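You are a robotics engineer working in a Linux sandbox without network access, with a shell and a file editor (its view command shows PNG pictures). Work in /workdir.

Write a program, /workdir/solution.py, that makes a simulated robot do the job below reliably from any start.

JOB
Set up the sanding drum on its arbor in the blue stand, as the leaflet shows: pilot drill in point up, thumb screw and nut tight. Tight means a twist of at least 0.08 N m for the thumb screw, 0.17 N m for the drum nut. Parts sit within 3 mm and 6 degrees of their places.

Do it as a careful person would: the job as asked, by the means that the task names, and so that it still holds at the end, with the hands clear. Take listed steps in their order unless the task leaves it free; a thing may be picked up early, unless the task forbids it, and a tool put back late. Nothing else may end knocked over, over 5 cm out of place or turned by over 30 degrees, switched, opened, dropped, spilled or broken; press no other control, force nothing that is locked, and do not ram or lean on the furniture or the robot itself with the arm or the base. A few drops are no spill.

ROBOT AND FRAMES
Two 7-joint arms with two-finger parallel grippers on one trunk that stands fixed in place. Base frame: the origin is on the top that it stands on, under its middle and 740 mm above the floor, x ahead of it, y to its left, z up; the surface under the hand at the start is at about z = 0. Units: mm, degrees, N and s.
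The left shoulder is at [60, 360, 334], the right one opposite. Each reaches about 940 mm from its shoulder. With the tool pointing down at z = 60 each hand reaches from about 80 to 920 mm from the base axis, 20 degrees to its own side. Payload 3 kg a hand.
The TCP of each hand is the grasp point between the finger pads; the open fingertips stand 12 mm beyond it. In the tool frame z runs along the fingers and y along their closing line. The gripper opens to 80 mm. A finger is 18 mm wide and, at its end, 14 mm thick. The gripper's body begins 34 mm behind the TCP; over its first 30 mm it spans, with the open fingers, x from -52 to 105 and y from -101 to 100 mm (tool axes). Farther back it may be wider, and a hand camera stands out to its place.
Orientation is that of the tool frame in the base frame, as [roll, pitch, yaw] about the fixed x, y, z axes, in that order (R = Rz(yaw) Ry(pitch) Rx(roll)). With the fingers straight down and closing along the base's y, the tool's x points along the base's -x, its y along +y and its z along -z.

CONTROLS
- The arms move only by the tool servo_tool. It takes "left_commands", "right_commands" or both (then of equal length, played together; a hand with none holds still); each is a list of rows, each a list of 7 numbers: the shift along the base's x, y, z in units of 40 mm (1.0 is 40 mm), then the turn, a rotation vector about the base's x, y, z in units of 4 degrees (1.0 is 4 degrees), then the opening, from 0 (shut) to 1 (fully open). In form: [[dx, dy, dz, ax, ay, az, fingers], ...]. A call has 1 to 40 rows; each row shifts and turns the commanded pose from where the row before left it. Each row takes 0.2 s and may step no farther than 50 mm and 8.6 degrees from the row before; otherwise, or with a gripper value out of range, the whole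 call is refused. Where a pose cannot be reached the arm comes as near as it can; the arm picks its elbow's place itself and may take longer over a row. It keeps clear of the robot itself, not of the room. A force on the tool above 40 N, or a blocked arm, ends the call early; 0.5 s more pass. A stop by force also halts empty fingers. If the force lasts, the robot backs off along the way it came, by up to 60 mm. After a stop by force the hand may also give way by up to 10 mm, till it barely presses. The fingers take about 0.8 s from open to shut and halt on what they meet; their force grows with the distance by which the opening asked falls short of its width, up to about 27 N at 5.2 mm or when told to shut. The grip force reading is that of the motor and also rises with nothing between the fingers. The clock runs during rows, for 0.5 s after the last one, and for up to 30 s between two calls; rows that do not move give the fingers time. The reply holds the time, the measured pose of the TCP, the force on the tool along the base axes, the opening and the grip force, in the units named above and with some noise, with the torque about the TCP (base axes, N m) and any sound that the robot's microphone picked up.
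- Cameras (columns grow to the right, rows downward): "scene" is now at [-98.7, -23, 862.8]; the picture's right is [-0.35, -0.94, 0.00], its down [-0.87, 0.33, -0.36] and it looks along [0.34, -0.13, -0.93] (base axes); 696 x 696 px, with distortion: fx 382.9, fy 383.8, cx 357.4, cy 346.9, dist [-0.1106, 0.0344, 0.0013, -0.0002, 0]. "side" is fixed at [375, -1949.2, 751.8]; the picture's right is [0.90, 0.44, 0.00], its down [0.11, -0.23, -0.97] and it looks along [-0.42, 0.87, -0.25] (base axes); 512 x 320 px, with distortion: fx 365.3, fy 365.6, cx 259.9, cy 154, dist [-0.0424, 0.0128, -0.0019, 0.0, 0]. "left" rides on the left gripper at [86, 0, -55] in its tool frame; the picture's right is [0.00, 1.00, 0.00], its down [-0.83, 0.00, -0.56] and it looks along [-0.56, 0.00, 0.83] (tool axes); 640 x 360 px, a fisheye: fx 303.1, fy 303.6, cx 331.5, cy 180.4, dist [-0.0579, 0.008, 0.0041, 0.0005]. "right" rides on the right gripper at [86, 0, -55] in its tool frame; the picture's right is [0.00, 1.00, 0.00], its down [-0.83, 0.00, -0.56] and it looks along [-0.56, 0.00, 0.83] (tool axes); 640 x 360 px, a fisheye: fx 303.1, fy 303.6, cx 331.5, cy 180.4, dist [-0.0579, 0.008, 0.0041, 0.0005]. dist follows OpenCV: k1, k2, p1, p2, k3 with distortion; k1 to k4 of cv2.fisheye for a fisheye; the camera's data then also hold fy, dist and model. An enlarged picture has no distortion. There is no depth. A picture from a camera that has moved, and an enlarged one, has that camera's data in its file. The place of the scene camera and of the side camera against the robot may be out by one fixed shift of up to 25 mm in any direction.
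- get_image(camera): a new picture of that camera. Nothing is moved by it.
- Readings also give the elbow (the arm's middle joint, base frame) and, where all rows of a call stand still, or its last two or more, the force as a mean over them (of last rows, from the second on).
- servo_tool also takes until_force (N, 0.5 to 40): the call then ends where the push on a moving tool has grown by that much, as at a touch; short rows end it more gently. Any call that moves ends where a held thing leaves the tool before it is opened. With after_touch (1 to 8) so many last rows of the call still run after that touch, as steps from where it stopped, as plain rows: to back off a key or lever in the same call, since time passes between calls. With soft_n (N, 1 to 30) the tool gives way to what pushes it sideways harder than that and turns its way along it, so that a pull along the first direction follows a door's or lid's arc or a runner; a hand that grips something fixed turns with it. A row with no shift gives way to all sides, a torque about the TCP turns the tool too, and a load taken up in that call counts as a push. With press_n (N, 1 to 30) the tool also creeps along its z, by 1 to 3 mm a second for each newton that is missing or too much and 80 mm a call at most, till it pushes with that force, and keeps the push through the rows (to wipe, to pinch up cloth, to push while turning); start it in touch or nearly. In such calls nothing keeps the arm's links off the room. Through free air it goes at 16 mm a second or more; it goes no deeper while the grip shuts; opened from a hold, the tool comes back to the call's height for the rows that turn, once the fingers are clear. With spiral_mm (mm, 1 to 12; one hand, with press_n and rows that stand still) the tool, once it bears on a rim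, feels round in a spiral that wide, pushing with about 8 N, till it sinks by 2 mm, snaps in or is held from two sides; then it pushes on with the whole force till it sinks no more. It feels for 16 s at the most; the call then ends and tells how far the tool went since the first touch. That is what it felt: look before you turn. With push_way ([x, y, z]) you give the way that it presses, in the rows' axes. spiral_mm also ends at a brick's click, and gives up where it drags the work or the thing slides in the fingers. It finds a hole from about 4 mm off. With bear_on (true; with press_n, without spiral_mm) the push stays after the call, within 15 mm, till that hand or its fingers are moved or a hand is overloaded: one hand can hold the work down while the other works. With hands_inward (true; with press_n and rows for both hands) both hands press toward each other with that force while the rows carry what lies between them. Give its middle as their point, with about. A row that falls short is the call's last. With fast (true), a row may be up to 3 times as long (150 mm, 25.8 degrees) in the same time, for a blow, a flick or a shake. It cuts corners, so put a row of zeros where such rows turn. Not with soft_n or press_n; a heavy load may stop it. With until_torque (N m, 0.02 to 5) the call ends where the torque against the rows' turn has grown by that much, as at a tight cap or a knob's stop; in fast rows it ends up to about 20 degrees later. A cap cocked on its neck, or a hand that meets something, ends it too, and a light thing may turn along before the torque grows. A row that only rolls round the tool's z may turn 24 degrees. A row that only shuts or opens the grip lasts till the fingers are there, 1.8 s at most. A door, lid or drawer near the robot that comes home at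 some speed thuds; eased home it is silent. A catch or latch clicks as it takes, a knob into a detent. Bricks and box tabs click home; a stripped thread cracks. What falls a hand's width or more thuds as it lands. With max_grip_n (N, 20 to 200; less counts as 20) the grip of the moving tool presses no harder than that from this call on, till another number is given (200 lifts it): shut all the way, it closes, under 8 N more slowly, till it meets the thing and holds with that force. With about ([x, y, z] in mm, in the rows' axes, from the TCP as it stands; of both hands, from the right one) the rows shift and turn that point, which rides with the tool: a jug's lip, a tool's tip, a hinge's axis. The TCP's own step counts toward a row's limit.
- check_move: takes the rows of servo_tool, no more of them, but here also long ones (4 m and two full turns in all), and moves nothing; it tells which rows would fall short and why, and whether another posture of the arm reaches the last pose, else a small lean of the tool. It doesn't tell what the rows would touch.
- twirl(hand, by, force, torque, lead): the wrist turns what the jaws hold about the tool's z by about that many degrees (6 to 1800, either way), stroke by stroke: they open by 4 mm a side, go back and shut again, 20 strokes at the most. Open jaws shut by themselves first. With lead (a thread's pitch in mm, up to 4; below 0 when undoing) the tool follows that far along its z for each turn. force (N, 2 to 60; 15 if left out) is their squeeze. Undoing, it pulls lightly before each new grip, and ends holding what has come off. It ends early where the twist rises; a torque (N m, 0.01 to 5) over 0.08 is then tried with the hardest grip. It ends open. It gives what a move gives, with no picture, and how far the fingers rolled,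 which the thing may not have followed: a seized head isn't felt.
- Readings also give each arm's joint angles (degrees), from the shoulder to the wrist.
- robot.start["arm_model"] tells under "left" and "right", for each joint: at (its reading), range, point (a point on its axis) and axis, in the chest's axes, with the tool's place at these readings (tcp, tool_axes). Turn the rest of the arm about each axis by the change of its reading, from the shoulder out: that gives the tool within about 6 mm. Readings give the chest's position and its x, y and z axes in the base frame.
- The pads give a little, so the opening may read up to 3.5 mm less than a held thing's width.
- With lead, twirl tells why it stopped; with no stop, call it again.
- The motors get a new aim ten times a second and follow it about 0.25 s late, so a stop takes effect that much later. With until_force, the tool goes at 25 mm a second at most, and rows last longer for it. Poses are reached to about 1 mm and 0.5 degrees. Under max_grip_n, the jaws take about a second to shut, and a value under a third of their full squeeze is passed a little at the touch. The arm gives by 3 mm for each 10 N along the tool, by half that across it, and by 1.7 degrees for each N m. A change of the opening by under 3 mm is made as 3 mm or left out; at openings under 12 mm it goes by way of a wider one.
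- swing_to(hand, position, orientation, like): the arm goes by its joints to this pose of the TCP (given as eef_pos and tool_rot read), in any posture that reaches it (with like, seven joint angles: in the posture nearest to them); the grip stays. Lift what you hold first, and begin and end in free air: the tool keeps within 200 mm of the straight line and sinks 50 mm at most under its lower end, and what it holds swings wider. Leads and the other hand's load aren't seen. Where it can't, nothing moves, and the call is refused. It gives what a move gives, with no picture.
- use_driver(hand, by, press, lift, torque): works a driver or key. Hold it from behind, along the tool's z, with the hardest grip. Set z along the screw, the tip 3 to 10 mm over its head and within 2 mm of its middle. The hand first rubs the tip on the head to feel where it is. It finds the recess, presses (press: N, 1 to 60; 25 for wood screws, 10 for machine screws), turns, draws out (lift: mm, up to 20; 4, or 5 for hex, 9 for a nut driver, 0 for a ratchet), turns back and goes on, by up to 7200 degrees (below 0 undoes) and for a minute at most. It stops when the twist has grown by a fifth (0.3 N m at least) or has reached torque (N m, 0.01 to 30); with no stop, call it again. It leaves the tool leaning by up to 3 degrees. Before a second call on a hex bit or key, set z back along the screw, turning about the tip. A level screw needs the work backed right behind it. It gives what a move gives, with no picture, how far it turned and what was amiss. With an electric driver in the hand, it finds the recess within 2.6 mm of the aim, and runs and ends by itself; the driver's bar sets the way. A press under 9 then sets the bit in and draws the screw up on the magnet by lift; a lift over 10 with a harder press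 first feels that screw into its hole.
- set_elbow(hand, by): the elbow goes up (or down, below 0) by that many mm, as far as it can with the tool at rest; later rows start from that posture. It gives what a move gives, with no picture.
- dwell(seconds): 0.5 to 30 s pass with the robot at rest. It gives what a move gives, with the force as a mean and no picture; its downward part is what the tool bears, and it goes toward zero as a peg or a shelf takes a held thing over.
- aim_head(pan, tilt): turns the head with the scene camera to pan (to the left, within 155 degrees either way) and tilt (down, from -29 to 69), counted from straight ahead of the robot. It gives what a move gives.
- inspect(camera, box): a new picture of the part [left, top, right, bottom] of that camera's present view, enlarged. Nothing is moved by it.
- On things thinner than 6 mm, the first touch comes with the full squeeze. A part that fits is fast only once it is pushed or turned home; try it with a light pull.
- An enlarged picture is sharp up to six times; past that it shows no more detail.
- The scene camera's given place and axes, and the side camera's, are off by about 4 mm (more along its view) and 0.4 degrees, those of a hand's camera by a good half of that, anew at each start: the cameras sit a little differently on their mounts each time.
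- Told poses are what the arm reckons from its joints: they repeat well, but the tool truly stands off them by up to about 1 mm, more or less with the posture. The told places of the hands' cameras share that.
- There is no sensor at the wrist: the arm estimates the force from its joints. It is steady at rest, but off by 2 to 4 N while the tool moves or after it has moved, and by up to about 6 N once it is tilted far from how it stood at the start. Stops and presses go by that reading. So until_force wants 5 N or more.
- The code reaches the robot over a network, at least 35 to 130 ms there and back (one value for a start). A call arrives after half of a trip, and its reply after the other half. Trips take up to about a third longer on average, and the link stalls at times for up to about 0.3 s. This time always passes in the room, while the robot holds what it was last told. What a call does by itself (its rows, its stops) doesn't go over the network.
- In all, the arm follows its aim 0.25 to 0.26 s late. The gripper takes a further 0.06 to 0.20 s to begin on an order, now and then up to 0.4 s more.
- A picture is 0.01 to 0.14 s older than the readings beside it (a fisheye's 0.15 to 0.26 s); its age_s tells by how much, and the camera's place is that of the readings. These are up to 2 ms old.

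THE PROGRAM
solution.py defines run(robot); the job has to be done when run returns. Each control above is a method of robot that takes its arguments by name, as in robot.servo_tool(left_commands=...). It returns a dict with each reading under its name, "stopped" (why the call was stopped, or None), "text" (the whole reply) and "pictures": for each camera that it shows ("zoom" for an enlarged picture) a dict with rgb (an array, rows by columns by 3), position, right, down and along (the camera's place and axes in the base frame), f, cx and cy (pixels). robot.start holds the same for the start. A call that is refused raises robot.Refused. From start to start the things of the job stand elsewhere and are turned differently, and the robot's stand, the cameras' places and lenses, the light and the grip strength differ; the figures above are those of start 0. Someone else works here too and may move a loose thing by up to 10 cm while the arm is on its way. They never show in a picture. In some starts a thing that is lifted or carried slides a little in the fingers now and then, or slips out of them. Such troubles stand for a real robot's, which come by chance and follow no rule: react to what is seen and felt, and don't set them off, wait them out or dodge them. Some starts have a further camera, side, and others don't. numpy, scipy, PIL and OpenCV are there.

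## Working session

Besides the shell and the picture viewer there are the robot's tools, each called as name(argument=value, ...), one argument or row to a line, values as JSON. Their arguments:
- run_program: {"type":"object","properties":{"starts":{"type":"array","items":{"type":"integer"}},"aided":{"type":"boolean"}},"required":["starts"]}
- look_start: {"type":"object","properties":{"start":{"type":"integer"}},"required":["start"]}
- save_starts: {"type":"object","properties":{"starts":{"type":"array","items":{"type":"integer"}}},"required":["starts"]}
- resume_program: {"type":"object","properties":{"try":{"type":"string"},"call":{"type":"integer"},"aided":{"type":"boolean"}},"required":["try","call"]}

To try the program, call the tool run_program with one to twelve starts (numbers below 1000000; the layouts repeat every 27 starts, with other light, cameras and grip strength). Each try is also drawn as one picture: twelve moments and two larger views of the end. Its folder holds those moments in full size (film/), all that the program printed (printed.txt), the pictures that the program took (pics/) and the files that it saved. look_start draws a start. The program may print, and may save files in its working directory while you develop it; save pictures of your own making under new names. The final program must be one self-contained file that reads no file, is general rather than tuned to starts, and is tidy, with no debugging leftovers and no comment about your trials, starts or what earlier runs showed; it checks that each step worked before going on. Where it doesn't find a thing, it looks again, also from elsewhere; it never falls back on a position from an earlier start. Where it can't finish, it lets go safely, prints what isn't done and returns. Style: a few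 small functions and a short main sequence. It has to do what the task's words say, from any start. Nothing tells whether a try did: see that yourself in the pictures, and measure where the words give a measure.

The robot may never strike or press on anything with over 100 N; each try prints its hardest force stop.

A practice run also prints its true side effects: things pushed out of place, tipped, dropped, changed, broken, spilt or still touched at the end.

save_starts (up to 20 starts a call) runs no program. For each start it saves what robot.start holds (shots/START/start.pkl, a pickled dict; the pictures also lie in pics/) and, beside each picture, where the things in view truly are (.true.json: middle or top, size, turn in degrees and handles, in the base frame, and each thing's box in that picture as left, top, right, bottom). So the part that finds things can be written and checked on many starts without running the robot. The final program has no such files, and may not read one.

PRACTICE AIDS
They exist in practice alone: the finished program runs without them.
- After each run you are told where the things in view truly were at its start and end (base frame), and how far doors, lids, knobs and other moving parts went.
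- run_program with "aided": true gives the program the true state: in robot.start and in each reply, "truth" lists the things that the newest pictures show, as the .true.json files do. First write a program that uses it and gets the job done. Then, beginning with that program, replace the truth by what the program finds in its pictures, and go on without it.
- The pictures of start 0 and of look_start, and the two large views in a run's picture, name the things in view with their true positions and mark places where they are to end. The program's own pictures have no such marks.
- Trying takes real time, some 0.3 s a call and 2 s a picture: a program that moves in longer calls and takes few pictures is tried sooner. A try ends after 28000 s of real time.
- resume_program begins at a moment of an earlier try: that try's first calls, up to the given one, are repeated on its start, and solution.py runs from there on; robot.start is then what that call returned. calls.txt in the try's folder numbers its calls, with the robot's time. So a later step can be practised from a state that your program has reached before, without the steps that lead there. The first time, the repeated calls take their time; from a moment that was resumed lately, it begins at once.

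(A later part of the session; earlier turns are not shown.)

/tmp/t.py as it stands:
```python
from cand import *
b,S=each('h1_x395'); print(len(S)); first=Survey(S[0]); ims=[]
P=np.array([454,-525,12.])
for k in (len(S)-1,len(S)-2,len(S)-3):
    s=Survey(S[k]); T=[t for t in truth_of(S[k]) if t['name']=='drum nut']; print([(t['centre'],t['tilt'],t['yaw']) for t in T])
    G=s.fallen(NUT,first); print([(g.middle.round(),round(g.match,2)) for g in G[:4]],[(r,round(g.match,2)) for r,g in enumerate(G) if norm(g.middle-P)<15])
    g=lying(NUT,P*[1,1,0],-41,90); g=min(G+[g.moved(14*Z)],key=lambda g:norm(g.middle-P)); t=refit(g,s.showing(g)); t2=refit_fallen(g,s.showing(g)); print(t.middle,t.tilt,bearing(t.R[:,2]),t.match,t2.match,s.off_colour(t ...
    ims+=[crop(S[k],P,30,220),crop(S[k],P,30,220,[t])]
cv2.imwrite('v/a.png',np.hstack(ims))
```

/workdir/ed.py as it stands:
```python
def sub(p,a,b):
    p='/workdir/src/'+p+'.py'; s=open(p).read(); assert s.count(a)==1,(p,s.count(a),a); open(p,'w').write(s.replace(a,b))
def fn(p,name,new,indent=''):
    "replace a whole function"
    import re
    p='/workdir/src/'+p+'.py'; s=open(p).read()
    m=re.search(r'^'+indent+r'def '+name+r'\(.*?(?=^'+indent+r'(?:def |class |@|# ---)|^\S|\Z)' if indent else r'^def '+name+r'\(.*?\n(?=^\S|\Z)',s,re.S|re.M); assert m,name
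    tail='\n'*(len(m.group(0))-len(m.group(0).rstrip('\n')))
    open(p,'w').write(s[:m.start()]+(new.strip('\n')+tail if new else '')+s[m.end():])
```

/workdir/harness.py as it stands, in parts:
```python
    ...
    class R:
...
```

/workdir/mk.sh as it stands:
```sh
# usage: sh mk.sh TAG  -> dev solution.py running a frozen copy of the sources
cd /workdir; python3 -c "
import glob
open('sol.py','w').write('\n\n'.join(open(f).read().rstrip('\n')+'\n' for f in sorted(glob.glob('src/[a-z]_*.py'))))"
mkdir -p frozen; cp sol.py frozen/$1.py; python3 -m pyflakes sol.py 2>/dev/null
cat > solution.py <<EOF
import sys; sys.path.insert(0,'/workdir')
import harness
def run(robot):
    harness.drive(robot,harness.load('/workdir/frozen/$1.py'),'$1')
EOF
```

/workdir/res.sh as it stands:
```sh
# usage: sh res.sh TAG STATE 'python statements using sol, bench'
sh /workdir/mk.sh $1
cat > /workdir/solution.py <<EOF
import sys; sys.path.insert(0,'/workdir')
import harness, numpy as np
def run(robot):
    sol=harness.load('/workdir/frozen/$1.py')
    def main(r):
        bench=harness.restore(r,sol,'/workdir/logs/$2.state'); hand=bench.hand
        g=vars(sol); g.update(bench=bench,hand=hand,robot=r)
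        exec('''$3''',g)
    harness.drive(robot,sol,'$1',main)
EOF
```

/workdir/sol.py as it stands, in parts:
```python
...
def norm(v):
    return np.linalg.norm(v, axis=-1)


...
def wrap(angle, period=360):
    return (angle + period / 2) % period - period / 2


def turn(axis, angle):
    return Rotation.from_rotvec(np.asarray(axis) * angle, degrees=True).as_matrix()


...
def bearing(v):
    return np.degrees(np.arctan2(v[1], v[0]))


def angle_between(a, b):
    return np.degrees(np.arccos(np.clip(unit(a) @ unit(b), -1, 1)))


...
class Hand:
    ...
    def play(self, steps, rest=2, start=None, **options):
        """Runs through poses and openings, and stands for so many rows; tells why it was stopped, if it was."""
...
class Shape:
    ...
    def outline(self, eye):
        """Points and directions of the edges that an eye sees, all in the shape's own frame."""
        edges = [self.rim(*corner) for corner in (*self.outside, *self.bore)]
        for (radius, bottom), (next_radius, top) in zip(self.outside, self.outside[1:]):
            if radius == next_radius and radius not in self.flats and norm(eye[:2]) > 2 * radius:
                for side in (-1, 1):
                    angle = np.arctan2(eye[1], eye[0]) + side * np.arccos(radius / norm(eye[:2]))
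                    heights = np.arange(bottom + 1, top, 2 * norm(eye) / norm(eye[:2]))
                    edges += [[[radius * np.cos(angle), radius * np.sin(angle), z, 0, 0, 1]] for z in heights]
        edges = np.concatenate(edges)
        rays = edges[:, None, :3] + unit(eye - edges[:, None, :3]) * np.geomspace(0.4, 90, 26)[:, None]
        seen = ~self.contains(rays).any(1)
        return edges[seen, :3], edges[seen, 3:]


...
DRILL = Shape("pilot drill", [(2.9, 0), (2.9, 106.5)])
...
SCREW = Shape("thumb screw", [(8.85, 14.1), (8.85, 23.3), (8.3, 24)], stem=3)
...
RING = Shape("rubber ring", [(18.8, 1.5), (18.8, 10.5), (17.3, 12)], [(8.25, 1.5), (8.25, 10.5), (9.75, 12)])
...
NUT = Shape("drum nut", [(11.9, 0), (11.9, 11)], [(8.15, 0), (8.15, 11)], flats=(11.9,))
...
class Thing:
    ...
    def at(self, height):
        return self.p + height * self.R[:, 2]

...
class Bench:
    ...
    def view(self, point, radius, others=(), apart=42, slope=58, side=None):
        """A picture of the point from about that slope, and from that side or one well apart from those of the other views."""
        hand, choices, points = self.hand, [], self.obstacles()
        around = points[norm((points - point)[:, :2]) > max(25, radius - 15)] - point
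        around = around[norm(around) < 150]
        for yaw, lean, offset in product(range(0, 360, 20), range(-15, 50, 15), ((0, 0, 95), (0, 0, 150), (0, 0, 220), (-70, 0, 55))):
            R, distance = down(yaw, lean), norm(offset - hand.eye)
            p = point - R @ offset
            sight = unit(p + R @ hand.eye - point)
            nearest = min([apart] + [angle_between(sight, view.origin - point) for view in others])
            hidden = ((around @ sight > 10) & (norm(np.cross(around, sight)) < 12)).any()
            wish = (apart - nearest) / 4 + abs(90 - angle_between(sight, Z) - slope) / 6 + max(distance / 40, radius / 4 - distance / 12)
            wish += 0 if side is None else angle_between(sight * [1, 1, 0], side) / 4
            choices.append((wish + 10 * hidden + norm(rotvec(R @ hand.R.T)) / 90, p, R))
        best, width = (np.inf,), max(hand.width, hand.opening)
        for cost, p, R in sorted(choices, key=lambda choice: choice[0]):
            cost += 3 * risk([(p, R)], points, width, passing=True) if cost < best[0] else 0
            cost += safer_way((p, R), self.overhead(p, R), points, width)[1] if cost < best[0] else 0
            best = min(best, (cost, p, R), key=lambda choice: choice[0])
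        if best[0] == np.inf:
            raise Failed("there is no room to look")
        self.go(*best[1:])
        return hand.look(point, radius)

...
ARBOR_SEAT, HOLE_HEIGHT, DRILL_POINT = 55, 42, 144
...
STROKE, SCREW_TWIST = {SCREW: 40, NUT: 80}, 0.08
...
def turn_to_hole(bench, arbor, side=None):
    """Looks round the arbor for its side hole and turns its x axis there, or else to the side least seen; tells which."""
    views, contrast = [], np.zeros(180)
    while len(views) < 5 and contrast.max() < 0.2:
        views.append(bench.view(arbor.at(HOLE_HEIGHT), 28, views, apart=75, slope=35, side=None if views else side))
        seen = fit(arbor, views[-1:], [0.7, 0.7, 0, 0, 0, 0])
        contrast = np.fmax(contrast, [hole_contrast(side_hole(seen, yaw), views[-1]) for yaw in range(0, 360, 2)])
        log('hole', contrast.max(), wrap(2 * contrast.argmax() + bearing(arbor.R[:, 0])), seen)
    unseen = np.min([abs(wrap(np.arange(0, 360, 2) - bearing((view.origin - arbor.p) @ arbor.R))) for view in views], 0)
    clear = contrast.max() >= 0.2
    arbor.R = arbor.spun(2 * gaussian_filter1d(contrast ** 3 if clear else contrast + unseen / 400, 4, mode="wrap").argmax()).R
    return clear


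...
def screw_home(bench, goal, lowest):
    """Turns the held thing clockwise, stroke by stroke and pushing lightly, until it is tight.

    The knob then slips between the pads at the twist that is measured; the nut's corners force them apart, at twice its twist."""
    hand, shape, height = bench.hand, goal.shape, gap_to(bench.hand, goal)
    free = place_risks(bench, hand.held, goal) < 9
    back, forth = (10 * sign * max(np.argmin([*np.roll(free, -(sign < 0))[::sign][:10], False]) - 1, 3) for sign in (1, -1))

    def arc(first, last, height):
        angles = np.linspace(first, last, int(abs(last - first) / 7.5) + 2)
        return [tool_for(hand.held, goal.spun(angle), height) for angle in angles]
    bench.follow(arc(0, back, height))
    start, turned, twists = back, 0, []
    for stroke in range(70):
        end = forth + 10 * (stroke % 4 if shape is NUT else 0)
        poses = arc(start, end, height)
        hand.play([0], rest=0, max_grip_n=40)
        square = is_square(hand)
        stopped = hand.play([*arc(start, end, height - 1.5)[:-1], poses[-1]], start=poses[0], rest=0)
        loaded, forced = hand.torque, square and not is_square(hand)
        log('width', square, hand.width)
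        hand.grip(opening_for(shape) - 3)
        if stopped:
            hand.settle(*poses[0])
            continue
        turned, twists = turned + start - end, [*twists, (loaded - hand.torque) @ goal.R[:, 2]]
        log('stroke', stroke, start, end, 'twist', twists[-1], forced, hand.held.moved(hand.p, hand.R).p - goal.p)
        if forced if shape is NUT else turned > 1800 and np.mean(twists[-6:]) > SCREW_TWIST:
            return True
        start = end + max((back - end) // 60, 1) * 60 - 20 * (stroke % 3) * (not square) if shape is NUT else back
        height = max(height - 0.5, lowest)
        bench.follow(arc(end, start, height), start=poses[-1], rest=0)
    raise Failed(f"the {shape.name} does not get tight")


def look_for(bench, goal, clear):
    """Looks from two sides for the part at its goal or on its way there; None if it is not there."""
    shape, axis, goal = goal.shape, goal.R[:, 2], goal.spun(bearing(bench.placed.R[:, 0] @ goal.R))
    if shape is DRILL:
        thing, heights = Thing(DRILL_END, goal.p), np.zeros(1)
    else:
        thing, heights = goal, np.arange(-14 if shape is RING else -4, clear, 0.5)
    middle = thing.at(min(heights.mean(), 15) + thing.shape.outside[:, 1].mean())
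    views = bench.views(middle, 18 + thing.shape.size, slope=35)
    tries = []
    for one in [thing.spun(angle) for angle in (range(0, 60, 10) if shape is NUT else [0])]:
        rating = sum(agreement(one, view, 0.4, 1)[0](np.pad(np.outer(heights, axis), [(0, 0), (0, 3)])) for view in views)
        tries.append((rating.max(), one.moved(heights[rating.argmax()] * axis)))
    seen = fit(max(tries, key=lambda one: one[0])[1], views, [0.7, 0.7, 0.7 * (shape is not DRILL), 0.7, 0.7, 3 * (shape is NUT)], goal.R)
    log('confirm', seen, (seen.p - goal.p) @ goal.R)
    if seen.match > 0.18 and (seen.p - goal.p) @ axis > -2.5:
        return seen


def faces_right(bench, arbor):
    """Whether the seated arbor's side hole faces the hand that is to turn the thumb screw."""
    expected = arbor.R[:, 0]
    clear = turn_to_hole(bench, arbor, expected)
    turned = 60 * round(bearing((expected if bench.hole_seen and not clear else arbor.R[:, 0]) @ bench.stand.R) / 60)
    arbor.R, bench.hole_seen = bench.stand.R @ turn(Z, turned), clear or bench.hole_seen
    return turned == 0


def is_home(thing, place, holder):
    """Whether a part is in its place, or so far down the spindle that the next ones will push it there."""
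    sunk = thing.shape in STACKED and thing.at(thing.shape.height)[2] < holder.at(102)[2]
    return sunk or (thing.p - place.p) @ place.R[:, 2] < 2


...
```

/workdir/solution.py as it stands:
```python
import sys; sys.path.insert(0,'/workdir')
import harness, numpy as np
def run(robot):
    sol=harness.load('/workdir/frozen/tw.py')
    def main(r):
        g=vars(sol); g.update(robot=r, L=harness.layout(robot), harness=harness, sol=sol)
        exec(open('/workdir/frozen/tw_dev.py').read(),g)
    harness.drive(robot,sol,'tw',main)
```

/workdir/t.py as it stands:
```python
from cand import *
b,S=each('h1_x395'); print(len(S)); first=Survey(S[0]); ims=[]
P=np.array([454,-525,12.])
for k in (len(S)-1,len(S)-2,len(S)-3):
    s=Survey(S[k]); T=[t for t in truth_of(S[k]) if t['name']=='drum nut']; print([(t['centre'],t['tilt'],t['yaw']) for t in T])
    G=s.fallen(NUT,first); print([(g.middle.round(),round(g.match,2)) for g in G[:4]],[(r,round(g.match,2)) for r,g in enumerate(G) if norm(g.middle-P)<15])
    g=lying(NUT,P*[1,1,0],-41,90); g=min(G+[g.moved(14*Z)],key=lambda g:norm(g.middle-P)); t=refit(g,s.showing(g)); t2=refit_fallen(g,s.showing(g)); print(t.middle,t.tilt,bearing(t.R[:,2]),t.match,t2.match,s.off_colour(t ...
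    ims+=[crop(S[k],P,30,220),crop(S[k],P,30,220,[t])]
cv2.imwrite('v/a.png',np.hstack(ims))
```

```bash
cd /workdir; cat > /tmp/e.py <<'EOF'
from ed import *
sub('b_shapes','''            if radius == next_radius and radius not in self.flats and norm(eye[:2]) > 2 * radius:
                for side in (-1, 1):
                    angle = np.arctan2(eye[1], eye[0]) + side * np.arccos(radius / norm(eye[:2]))
                    heights = np.arange(bottom + 1, top, 2 * norm(eye) / norm(eye[:2]))
                    edges += [[[radius * np.cos(angle), radius * np.sin(angle), z, 0, 0, 1]] for z in heights]
''','''            if radius == next_radius and norm(eye[:2]) > 2 * radius:
                angles = np.arctan2(eye[1], eye[0]) + np.array([-1, 1]) * np.arccos(radius / norm(eye[:2]))
                if radius in self.flats:
                    angles, radius = np.radians(range(30, 360, 60)), radius / np.cos(np.pi / 6)
                heights = np.arange(bottom + 1, top, 2 * norm(eye) / norm(eye[:2]))
                edges += [[[radius * np.cos(angle), radius * np.sin(angle), z, 0, 0, 1]] for angle, z in product(angles, heights)]
''')
sub('d_bench','''        for yaw, lean, offset in product(range(0, 360, 20), range(-15, 50, 15), ((0, 0, 95), (0, 0, 150), (0, 0, 220), (-70, 0, 55))):
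''','''        leans = *range(-15, 50, 15), *[90] * (side is not None)
        for yaw, lean, offset in product(range(-90, 270, 20), leans, ((0, 0, 95), (0, 0, 150), (0, 0, 220), (-70, 0, 55))):
''')
sub('f_steps','''    unseen = np.min([abs(wrap(np.arange(0, 360, 2) - bearing((view.origin - arbor.p) @ arbor.R))) for view in views], 0)
''','''    sights = np.array([arbor.R @ turn(Z, yaw) @ (X + Z / 2) for yaw in range(0, 360, 2)])
    unseen = np.min([angle_between(sights, view.origin - arbor.at(HOLE_HEIGHT)) for view in views], 0)
''')
sub('f_steps','unseen / 400','unseen / 200')
fn('f_steps','faces_right','''
def faces_right(bench, arbor):
    """Whether the seated arbor's side hole faces the hand that is to turn the thumb screw; else its x axis tells where it may be."""
    def sixths():
        return round(bearing(arbor.R[:, 0] @ bench.stand.R) / 60)
    turned = sixths()
    if turned == 0:
        clear = turn_to_hole(bench, arbor, bench.stand.R[:, 0])
        turned = sixths() if clear else 0 if bench.hole_seen else sixths() or 2
        bench.hole_seen |= clear
    arbor.R = bench.stand.R @ turn(Z, 60 * turned)
    return turned == 0
''')
sub('f_steps','''    if seen.match > 0.18 and (seen.p - goal.p) @ axis > -2.5:''','''    if seen.match > {DRILL: 0.13, RING: 0.18}.get(shape, 0.35) and (seen.p - goal.p) @ axis > -4:''')
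sub('f_steps','''@ place.R[:, 2] < 2
''','''@ place.R[:, 2] < (2 if thing.shape is SCREW else 3)
''')
sub('f_steps','''np.mean(twists[-6:]) > SCREW_TWIST''','''2 * np.mean(twists[-8:]) > SCREW_TWIST''')
sub('f_steps','''    The knob then slips between the pads at the twist that is measured; the nut's corners force them apart, at twice its twist."""''',
'''    The knob then slips between the pads, and half of its twist is still there to be read when the wrist has come to rest.
    The nut's corners force the pads apart, which takes twice the twist that it needs."""''')
sub('f_steps','hand.play([0], rest=0, max_grip_n=40)','hand.play([0], rest=0, max_grip_n=40 if shape is NUT else 200)')
EOF
python3 /tmp/e.py; sh mk.sh h2; python3 t.py
```

```text
17
[([454.0, -525.0, 12.0], 90, -41.0)]
[(array([564., 322.,  12.]), np.float64(0.24)), (array([507., 304.,  12.]), np.float64(0.24)), (array([582., 332.,  12.]), np.float64(0.24)), (array([657., -44.,  12.]), np.float64(0.23))] [(23, np.float64(0.2))]
[ 454.73 -525.97   11.28] 91.56941582876156 -132.39527392718853 0.5689876575936301 0.5689876575936301 0.0 3
[([454.0, -525.0, 12.0], 90, -41.0)]
[(array([ 457., -524.,   12.]), np.float64(0.3)), (array([434., 143.,  12.]), np.float64(0.22)), (array([ 392., -458.,   12.]), np.float64(0.2)), (array([ 636., -329.,   12.]), np.float64(0.19))] [(0, np.float64(0.3))]
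[ 454.33 -526.12   10.14] 94.62024160233314 48.32152056328897 0.4981813103472195 0.4981813103472195 0.0 2
[([454.0, -525.0, 12.0], 90, -41.0)]
[(array([686., 369.,  12.]), np.float64(0.38)), (array([715., 381.,  12.]), np.float64(0.36)), (array([ 456., -525.,   12.]), np.float64(0.27)), (array([470., 341.,  12.]), np.float64(0.26))] [(2, np.float64(0.27))]
[ 454.56 -526.26   11.91] 92.21724372857489 -131.87391367927282 0.5477097085972731 0.5477097085972731 0.0 2
```

View /workdir/v/a.png

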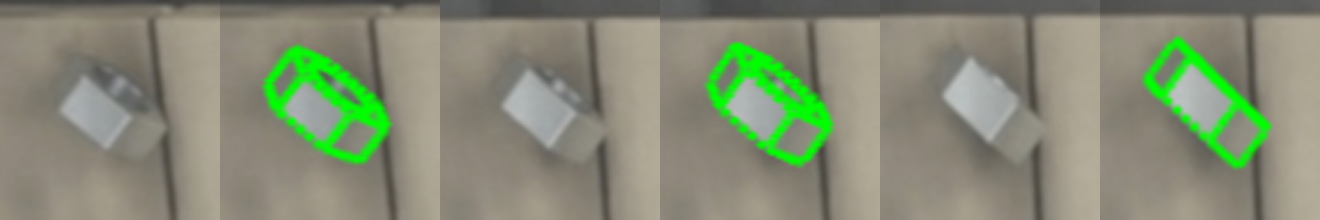

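```bash
cd /workdir && grep "STEP mount drum" logs/h1_x395.txt; sed -n '703,709p' runs/050_start34/calls.txt; S=$(grep "STEP mount drum" logs/h1_x395.txt | awk '{print $2}'); sh res.sh r1 h1_x395_$S 'mount(bench,NUT,100.5); centre_arbor(bench)'
```

```text
1310s c689 v152 STEP mount drum nut 100.50
703 1332.2 s inspect
704 1334.2 s servo_tool
705 1337.1 s servo_tool
706 1338.7 s servo_tool
707 1342.3 s servo_tool
708 1345.2 s servo_tool
709 1345.3 s inspect
```

resume_program(
  try="050_start34",
  call=707,
  aided=true,
)

```text
start 34: the program ran to its end; ended at 1851 s after 324 calls; force stops 4, the hardest at 40 N; side effects: none; picture: runs/054_start34/film.png
truly, at the start (base frame, mm): sanding arbor middle [331.0, -81.0, 55.0], turned 160.0 degrees; pilot drill middle [205.0, 10.0, 59.0], turned 90.0 degrees; wide washer middle [301.0, 96.0, 8.0], turned 82.0 degrees; rubber ring middle [287.0, -266.0, 6.0], turned -37.0 degrees; rubber ring middle [269.0, -359.0, 6.0], turned -89.0 degrees; rubber ring middle [197.0, -346.0, 6.0], turned 131.0 degrees; sanding sleeve middle [389.0, -437.0, 18.0], turned 27.0 degrees; brass washer middle [137.0, 65.0, 2.0], turned 157.0 degrees; thumb screw middle [205.0, -40.0, 34.0], turned 90.0 degrees; drum nut middle [318.0, -361.0, 6.0], turned 174.0 degrees; leaflet middle [540.0, -178.0, 133.0], turned -90.0 degrees
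truly, at the end (base frame, mm): sanding arbor middle [255.0, -185.0, 110.0], turned -89.0 degrees; pilot drill middle [255.0, -185.0, 144.0], turned 77.0 degrees; wide washer middle [255.0, -184.0, 116.0], turned 116.0 degrees; rubber ring middle [255.0, -184.0, 147.0], turned -16.0 degrees; rubber ring middle [254.0, -185.0, 123.0], turned -73.0 degrees; rubber ring middle [255.0, -184.0, 135.0], turned 128.0 degrees; sanding sleeve middle [254.0, -184.0, 135.0], turned 124.0 degrees; brass washer middle [255.0, -185.0, 155.0], turned -168.0 degrees; thumb screw middle [255.0, -200.0, 97.0], turned -179.0 degrees; drum nut middle [454.0, -525.0, 12.0], turned -41.0 degrees; pin link middle [165.0, 710.0, 29.0], turned -90.0 degrees; bush link middle [255.0, 710.0, 17.0], turned -90.0 degrees; leaflet middle [554.0, -176.0, 133.0], turned -90.0 degrees; chain roller middle [150.0, 571.0, 13.0], turned 90.0 degrees
Trying again: stopped in row 9 (right hand): the arm was blocked; the commanded pose is now the measured one
Trying again: stopped in row 15 (right hand): the force on the tool passed its limit at 40 N (the readings are from after the stop); the commanded pose is now the measured one
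Trying again: the drum nut cannot be gripped
Trying again: the drum nut cannot be gripped
Trying again: the drum nut cannot be gripped
Trying again: the drum nut cannot be gripped
Trying again: stopped in row 7 (right hand): the force on the tool passed its limit at 40 N (the readings are from after the stop); the commanded pose is now the measured one
Trying again: the drum nut cannot be gripped
Trying again: the drum nut cannot be gripped
Trying again: stopped in row 8 (right hand): the force on the tool passed its limit at 40 N (the readings are from after the stop); the commanded pose is now the measured one
Trying again: the drum nut cannot be gripped
Trying again: the drum nut cannot be gripped
Trying again: stopped in row 8 (right hand): the force on the tool passed its limit at 40 N (the readings are from after the stop); the commanded pose is now the measured one
Trying again: the drum nut cannot be gripped
ot callable(x)]); return f(bench,*a,**k)
                                                                                      ~^^^^^^^^^^^^^^
  File "/workdir/frozen/r1.py", line 1581, in mount
    raise Failed(f"the {shape.name} could not be mounted")
sol.Failed: the drum nut could not be mounted

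/workdir/logs/r1_x363
```

```bash
cd /workdir; grep -v -E "SOUND" logs/r1_x363.txt | cut -c1-210 | head -42
```

```text
1344s c1 v-1 STEP mount drum nut 100.50
1347s c2 v-1 stopped stopped in row 9 (right hand): the arm was blocked; the commanded pose is n [ 383.3 -372.9   76.5] F [-0.4 -2.3  0.1] M [ 0.36 -0.16 -0.22]
1347s c2 v-1 PRINT Trying again: stopped in row 9 (right hand): the arm was blocked; the commanded pose is now the measured one
1367s c22 v11 found <nut [ 473.3 -335.    16.2] t105.5 m0.33 y178 err[ 14.  190.2   2.7] T(t90 y-41)>
1390s c23 v11 stopped stopped in row 15 (right hand): the force on the tool passed its limit at 4 [ 461.7 -315.1  120.8] F [-4.  -1.3  2.5] M [ 0.01 -0.43  0.09]
1390s c23 v11 PRINT Trying again: stopped in row 15 (right hand): the force on the tool passed its limit at 40 N (the readings are from after the stop); the commanded pose is now the measured one
1409s c43 v23 found <nut [ 458.5 -522.2   11.5] t92.2 m0.62 y-132 err[ 0.9 -1.3 -0.7] T(t90 y-41)>
1438s c49 v25 examined <nut [ 457.7 -521.    11.9] t89.8 m0.72 y-132 err[ 0.  -0.1 -0.1] T(t90 y-41)>
1438s c49 v25 rescue drum nut inf None None None
1438s c49 v25 PRINT Trying again: the drum nut cannot be gripped
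1462s c69 v37 found <nut [ 458.  -522.1    9.7] t85.8 m0.56 y-131 err[ 0.4 -1.2 -1.9] T(t90 y-41)>
1478s c75 v39 examined <nut [ 457.  -521.8   11.8] t86.3 m0.59 y-134 err[-0.8 -0.7  0.2] T(t90 y-41)>
1478s c75 v39 rescue drum nut inf None None None
1478s c75 v39 PRINT Trying again: the drum nut cannot be gripped
1500s c95 v51 found <nut [ 451.3 -530.    10.7] t88.7 m0.63 y48 err[ 1.  -0.9 -1.1] T(t90 y-41)>
1517s c101 v53 examined <nut [ 450.4 -529.3   11.3] t90.9 m0.62 y48 err[ 0.1 -0.2 -0.8] T(t90 y-41)>
1517s c101 v53 rescue drum nut inf None None None
1517s c101 v53 PRINT Trying again: the drum nut cannot be gripped
1538s c121 v65 found <nut [ 451.1 -530.    11.1] t88.9 m0.60 y47 err[ 0.8 -0.9 -0.8] T(t90 y-41)>
1553s c125 v67 examined <nut [ 450.3 -529.5   11.8] t90.5 m0.71 y48 err[ 0.  -0.4 -0.2] T(t90 y-41)>
1553s c125 v67 rescue drum nut inf None None None
1553s c125 v67 PRINT Trying again: the drum nut cannot be gripped
1576s c145 v79 found <nut [ 450.8 -530.3   11.1] t93.5 m0.55 y49 err[ 0.4 -1.1 -1.2] T(t90 y-41)>
1589s c148 v79 stopped stopped in row 7 (right hand): the force on the tool passed its limit at 40 [ 454.5 -458.9  128.1] F [-0.8 -2.5  1.2] M [0.23 0.02 0.16]
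1589s c148 v79 PRINT Trying again: stopped in row 7 (right hand): the force on the tool passed its limit at 40 N (the readings are from after the stop); the commanded pose is now the measured one
1608s c168 v91 found <nut [ 451.2 -530.    10.6] t88.7 m0.63 y48 err[ 0.9 -0.9 -1.2] T(t90 y-41)>
1625s c174 v93 examined <nut [ 450.1 -529.3   11.7] t90.7 m0.62 y47 err[-0.2 -0.2 -0.4] T(t90 y-41)>
1625s c174 v93 rescue drum nut inf None None None
1625s c174 v93 PRINT Trying again: the drum nut cannot be gripped
1646s c194 v105 found <nut [ 450.8 -530.2   11.3] t89.1 m0.62 y48 err[ 0.5 -1.1 -0.6] T(t90 y-41)>
1662s c198 v107 examined <nut [ 450.5 -529.4   11.9] t90.6 m0.72 y48 err[ 0.2 -0.3 -0.2] T(t90 y-41)>
1662s c198 v107 rescue drum nut inf None None None
1662s c198 v107 PRINT Trying again: the drum nut cannot be gripped
1686s c218 v119 found <nut [ 450.5 -530.3   11.2] t94.2 m0.56 y49 err[ 0.1 -1.2 -1.2] T(t90 y-41)>
1700s c221 v119 stopped stopped in row 8 (right hand): the force on the tool passed its limit at 40 [ 454.6 -461.5  118.9] F [-0.3 -1.4  0.4] M [0.08 0.02 0.07]
1700s c221 v119 PRINT Trying again: stopped in row 8 (right hand): the force on the tool passed its limit at 40 N (the readings are from after the stop); the commanded pose is now the measured one
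1719s c241 v131 found <nut [ 451.2 -529.9   10.5] t88.7 m0.62 y48 err[ 0.9 -0.8 -1.4] T(t90 y-41)>
1736s c247 v133 examined <nut [ 450.5 -529.1   11.2] t90.5 m0.64 y48 err[ 0.2 -0.  -0.8] T(t90 y-41)>
1736s c247 v133 rescue drum nut inf None None None
1736s c247 v133 PRINT Trying again: the drum nut cannot be gripped
1758s c267 v145 found <nut [ 451.3 -530.3   10.6] t89.1 m0.60 y48 err[ 1.  -1.2 -1.3] T(t90 y-41)>
1774s c273 v147 examined <nut [ 450.3 -529.4   11.5] t90.8 m0.63 y48 err[-0.  -0.3 -0.6] T(t90 y-41)>
```

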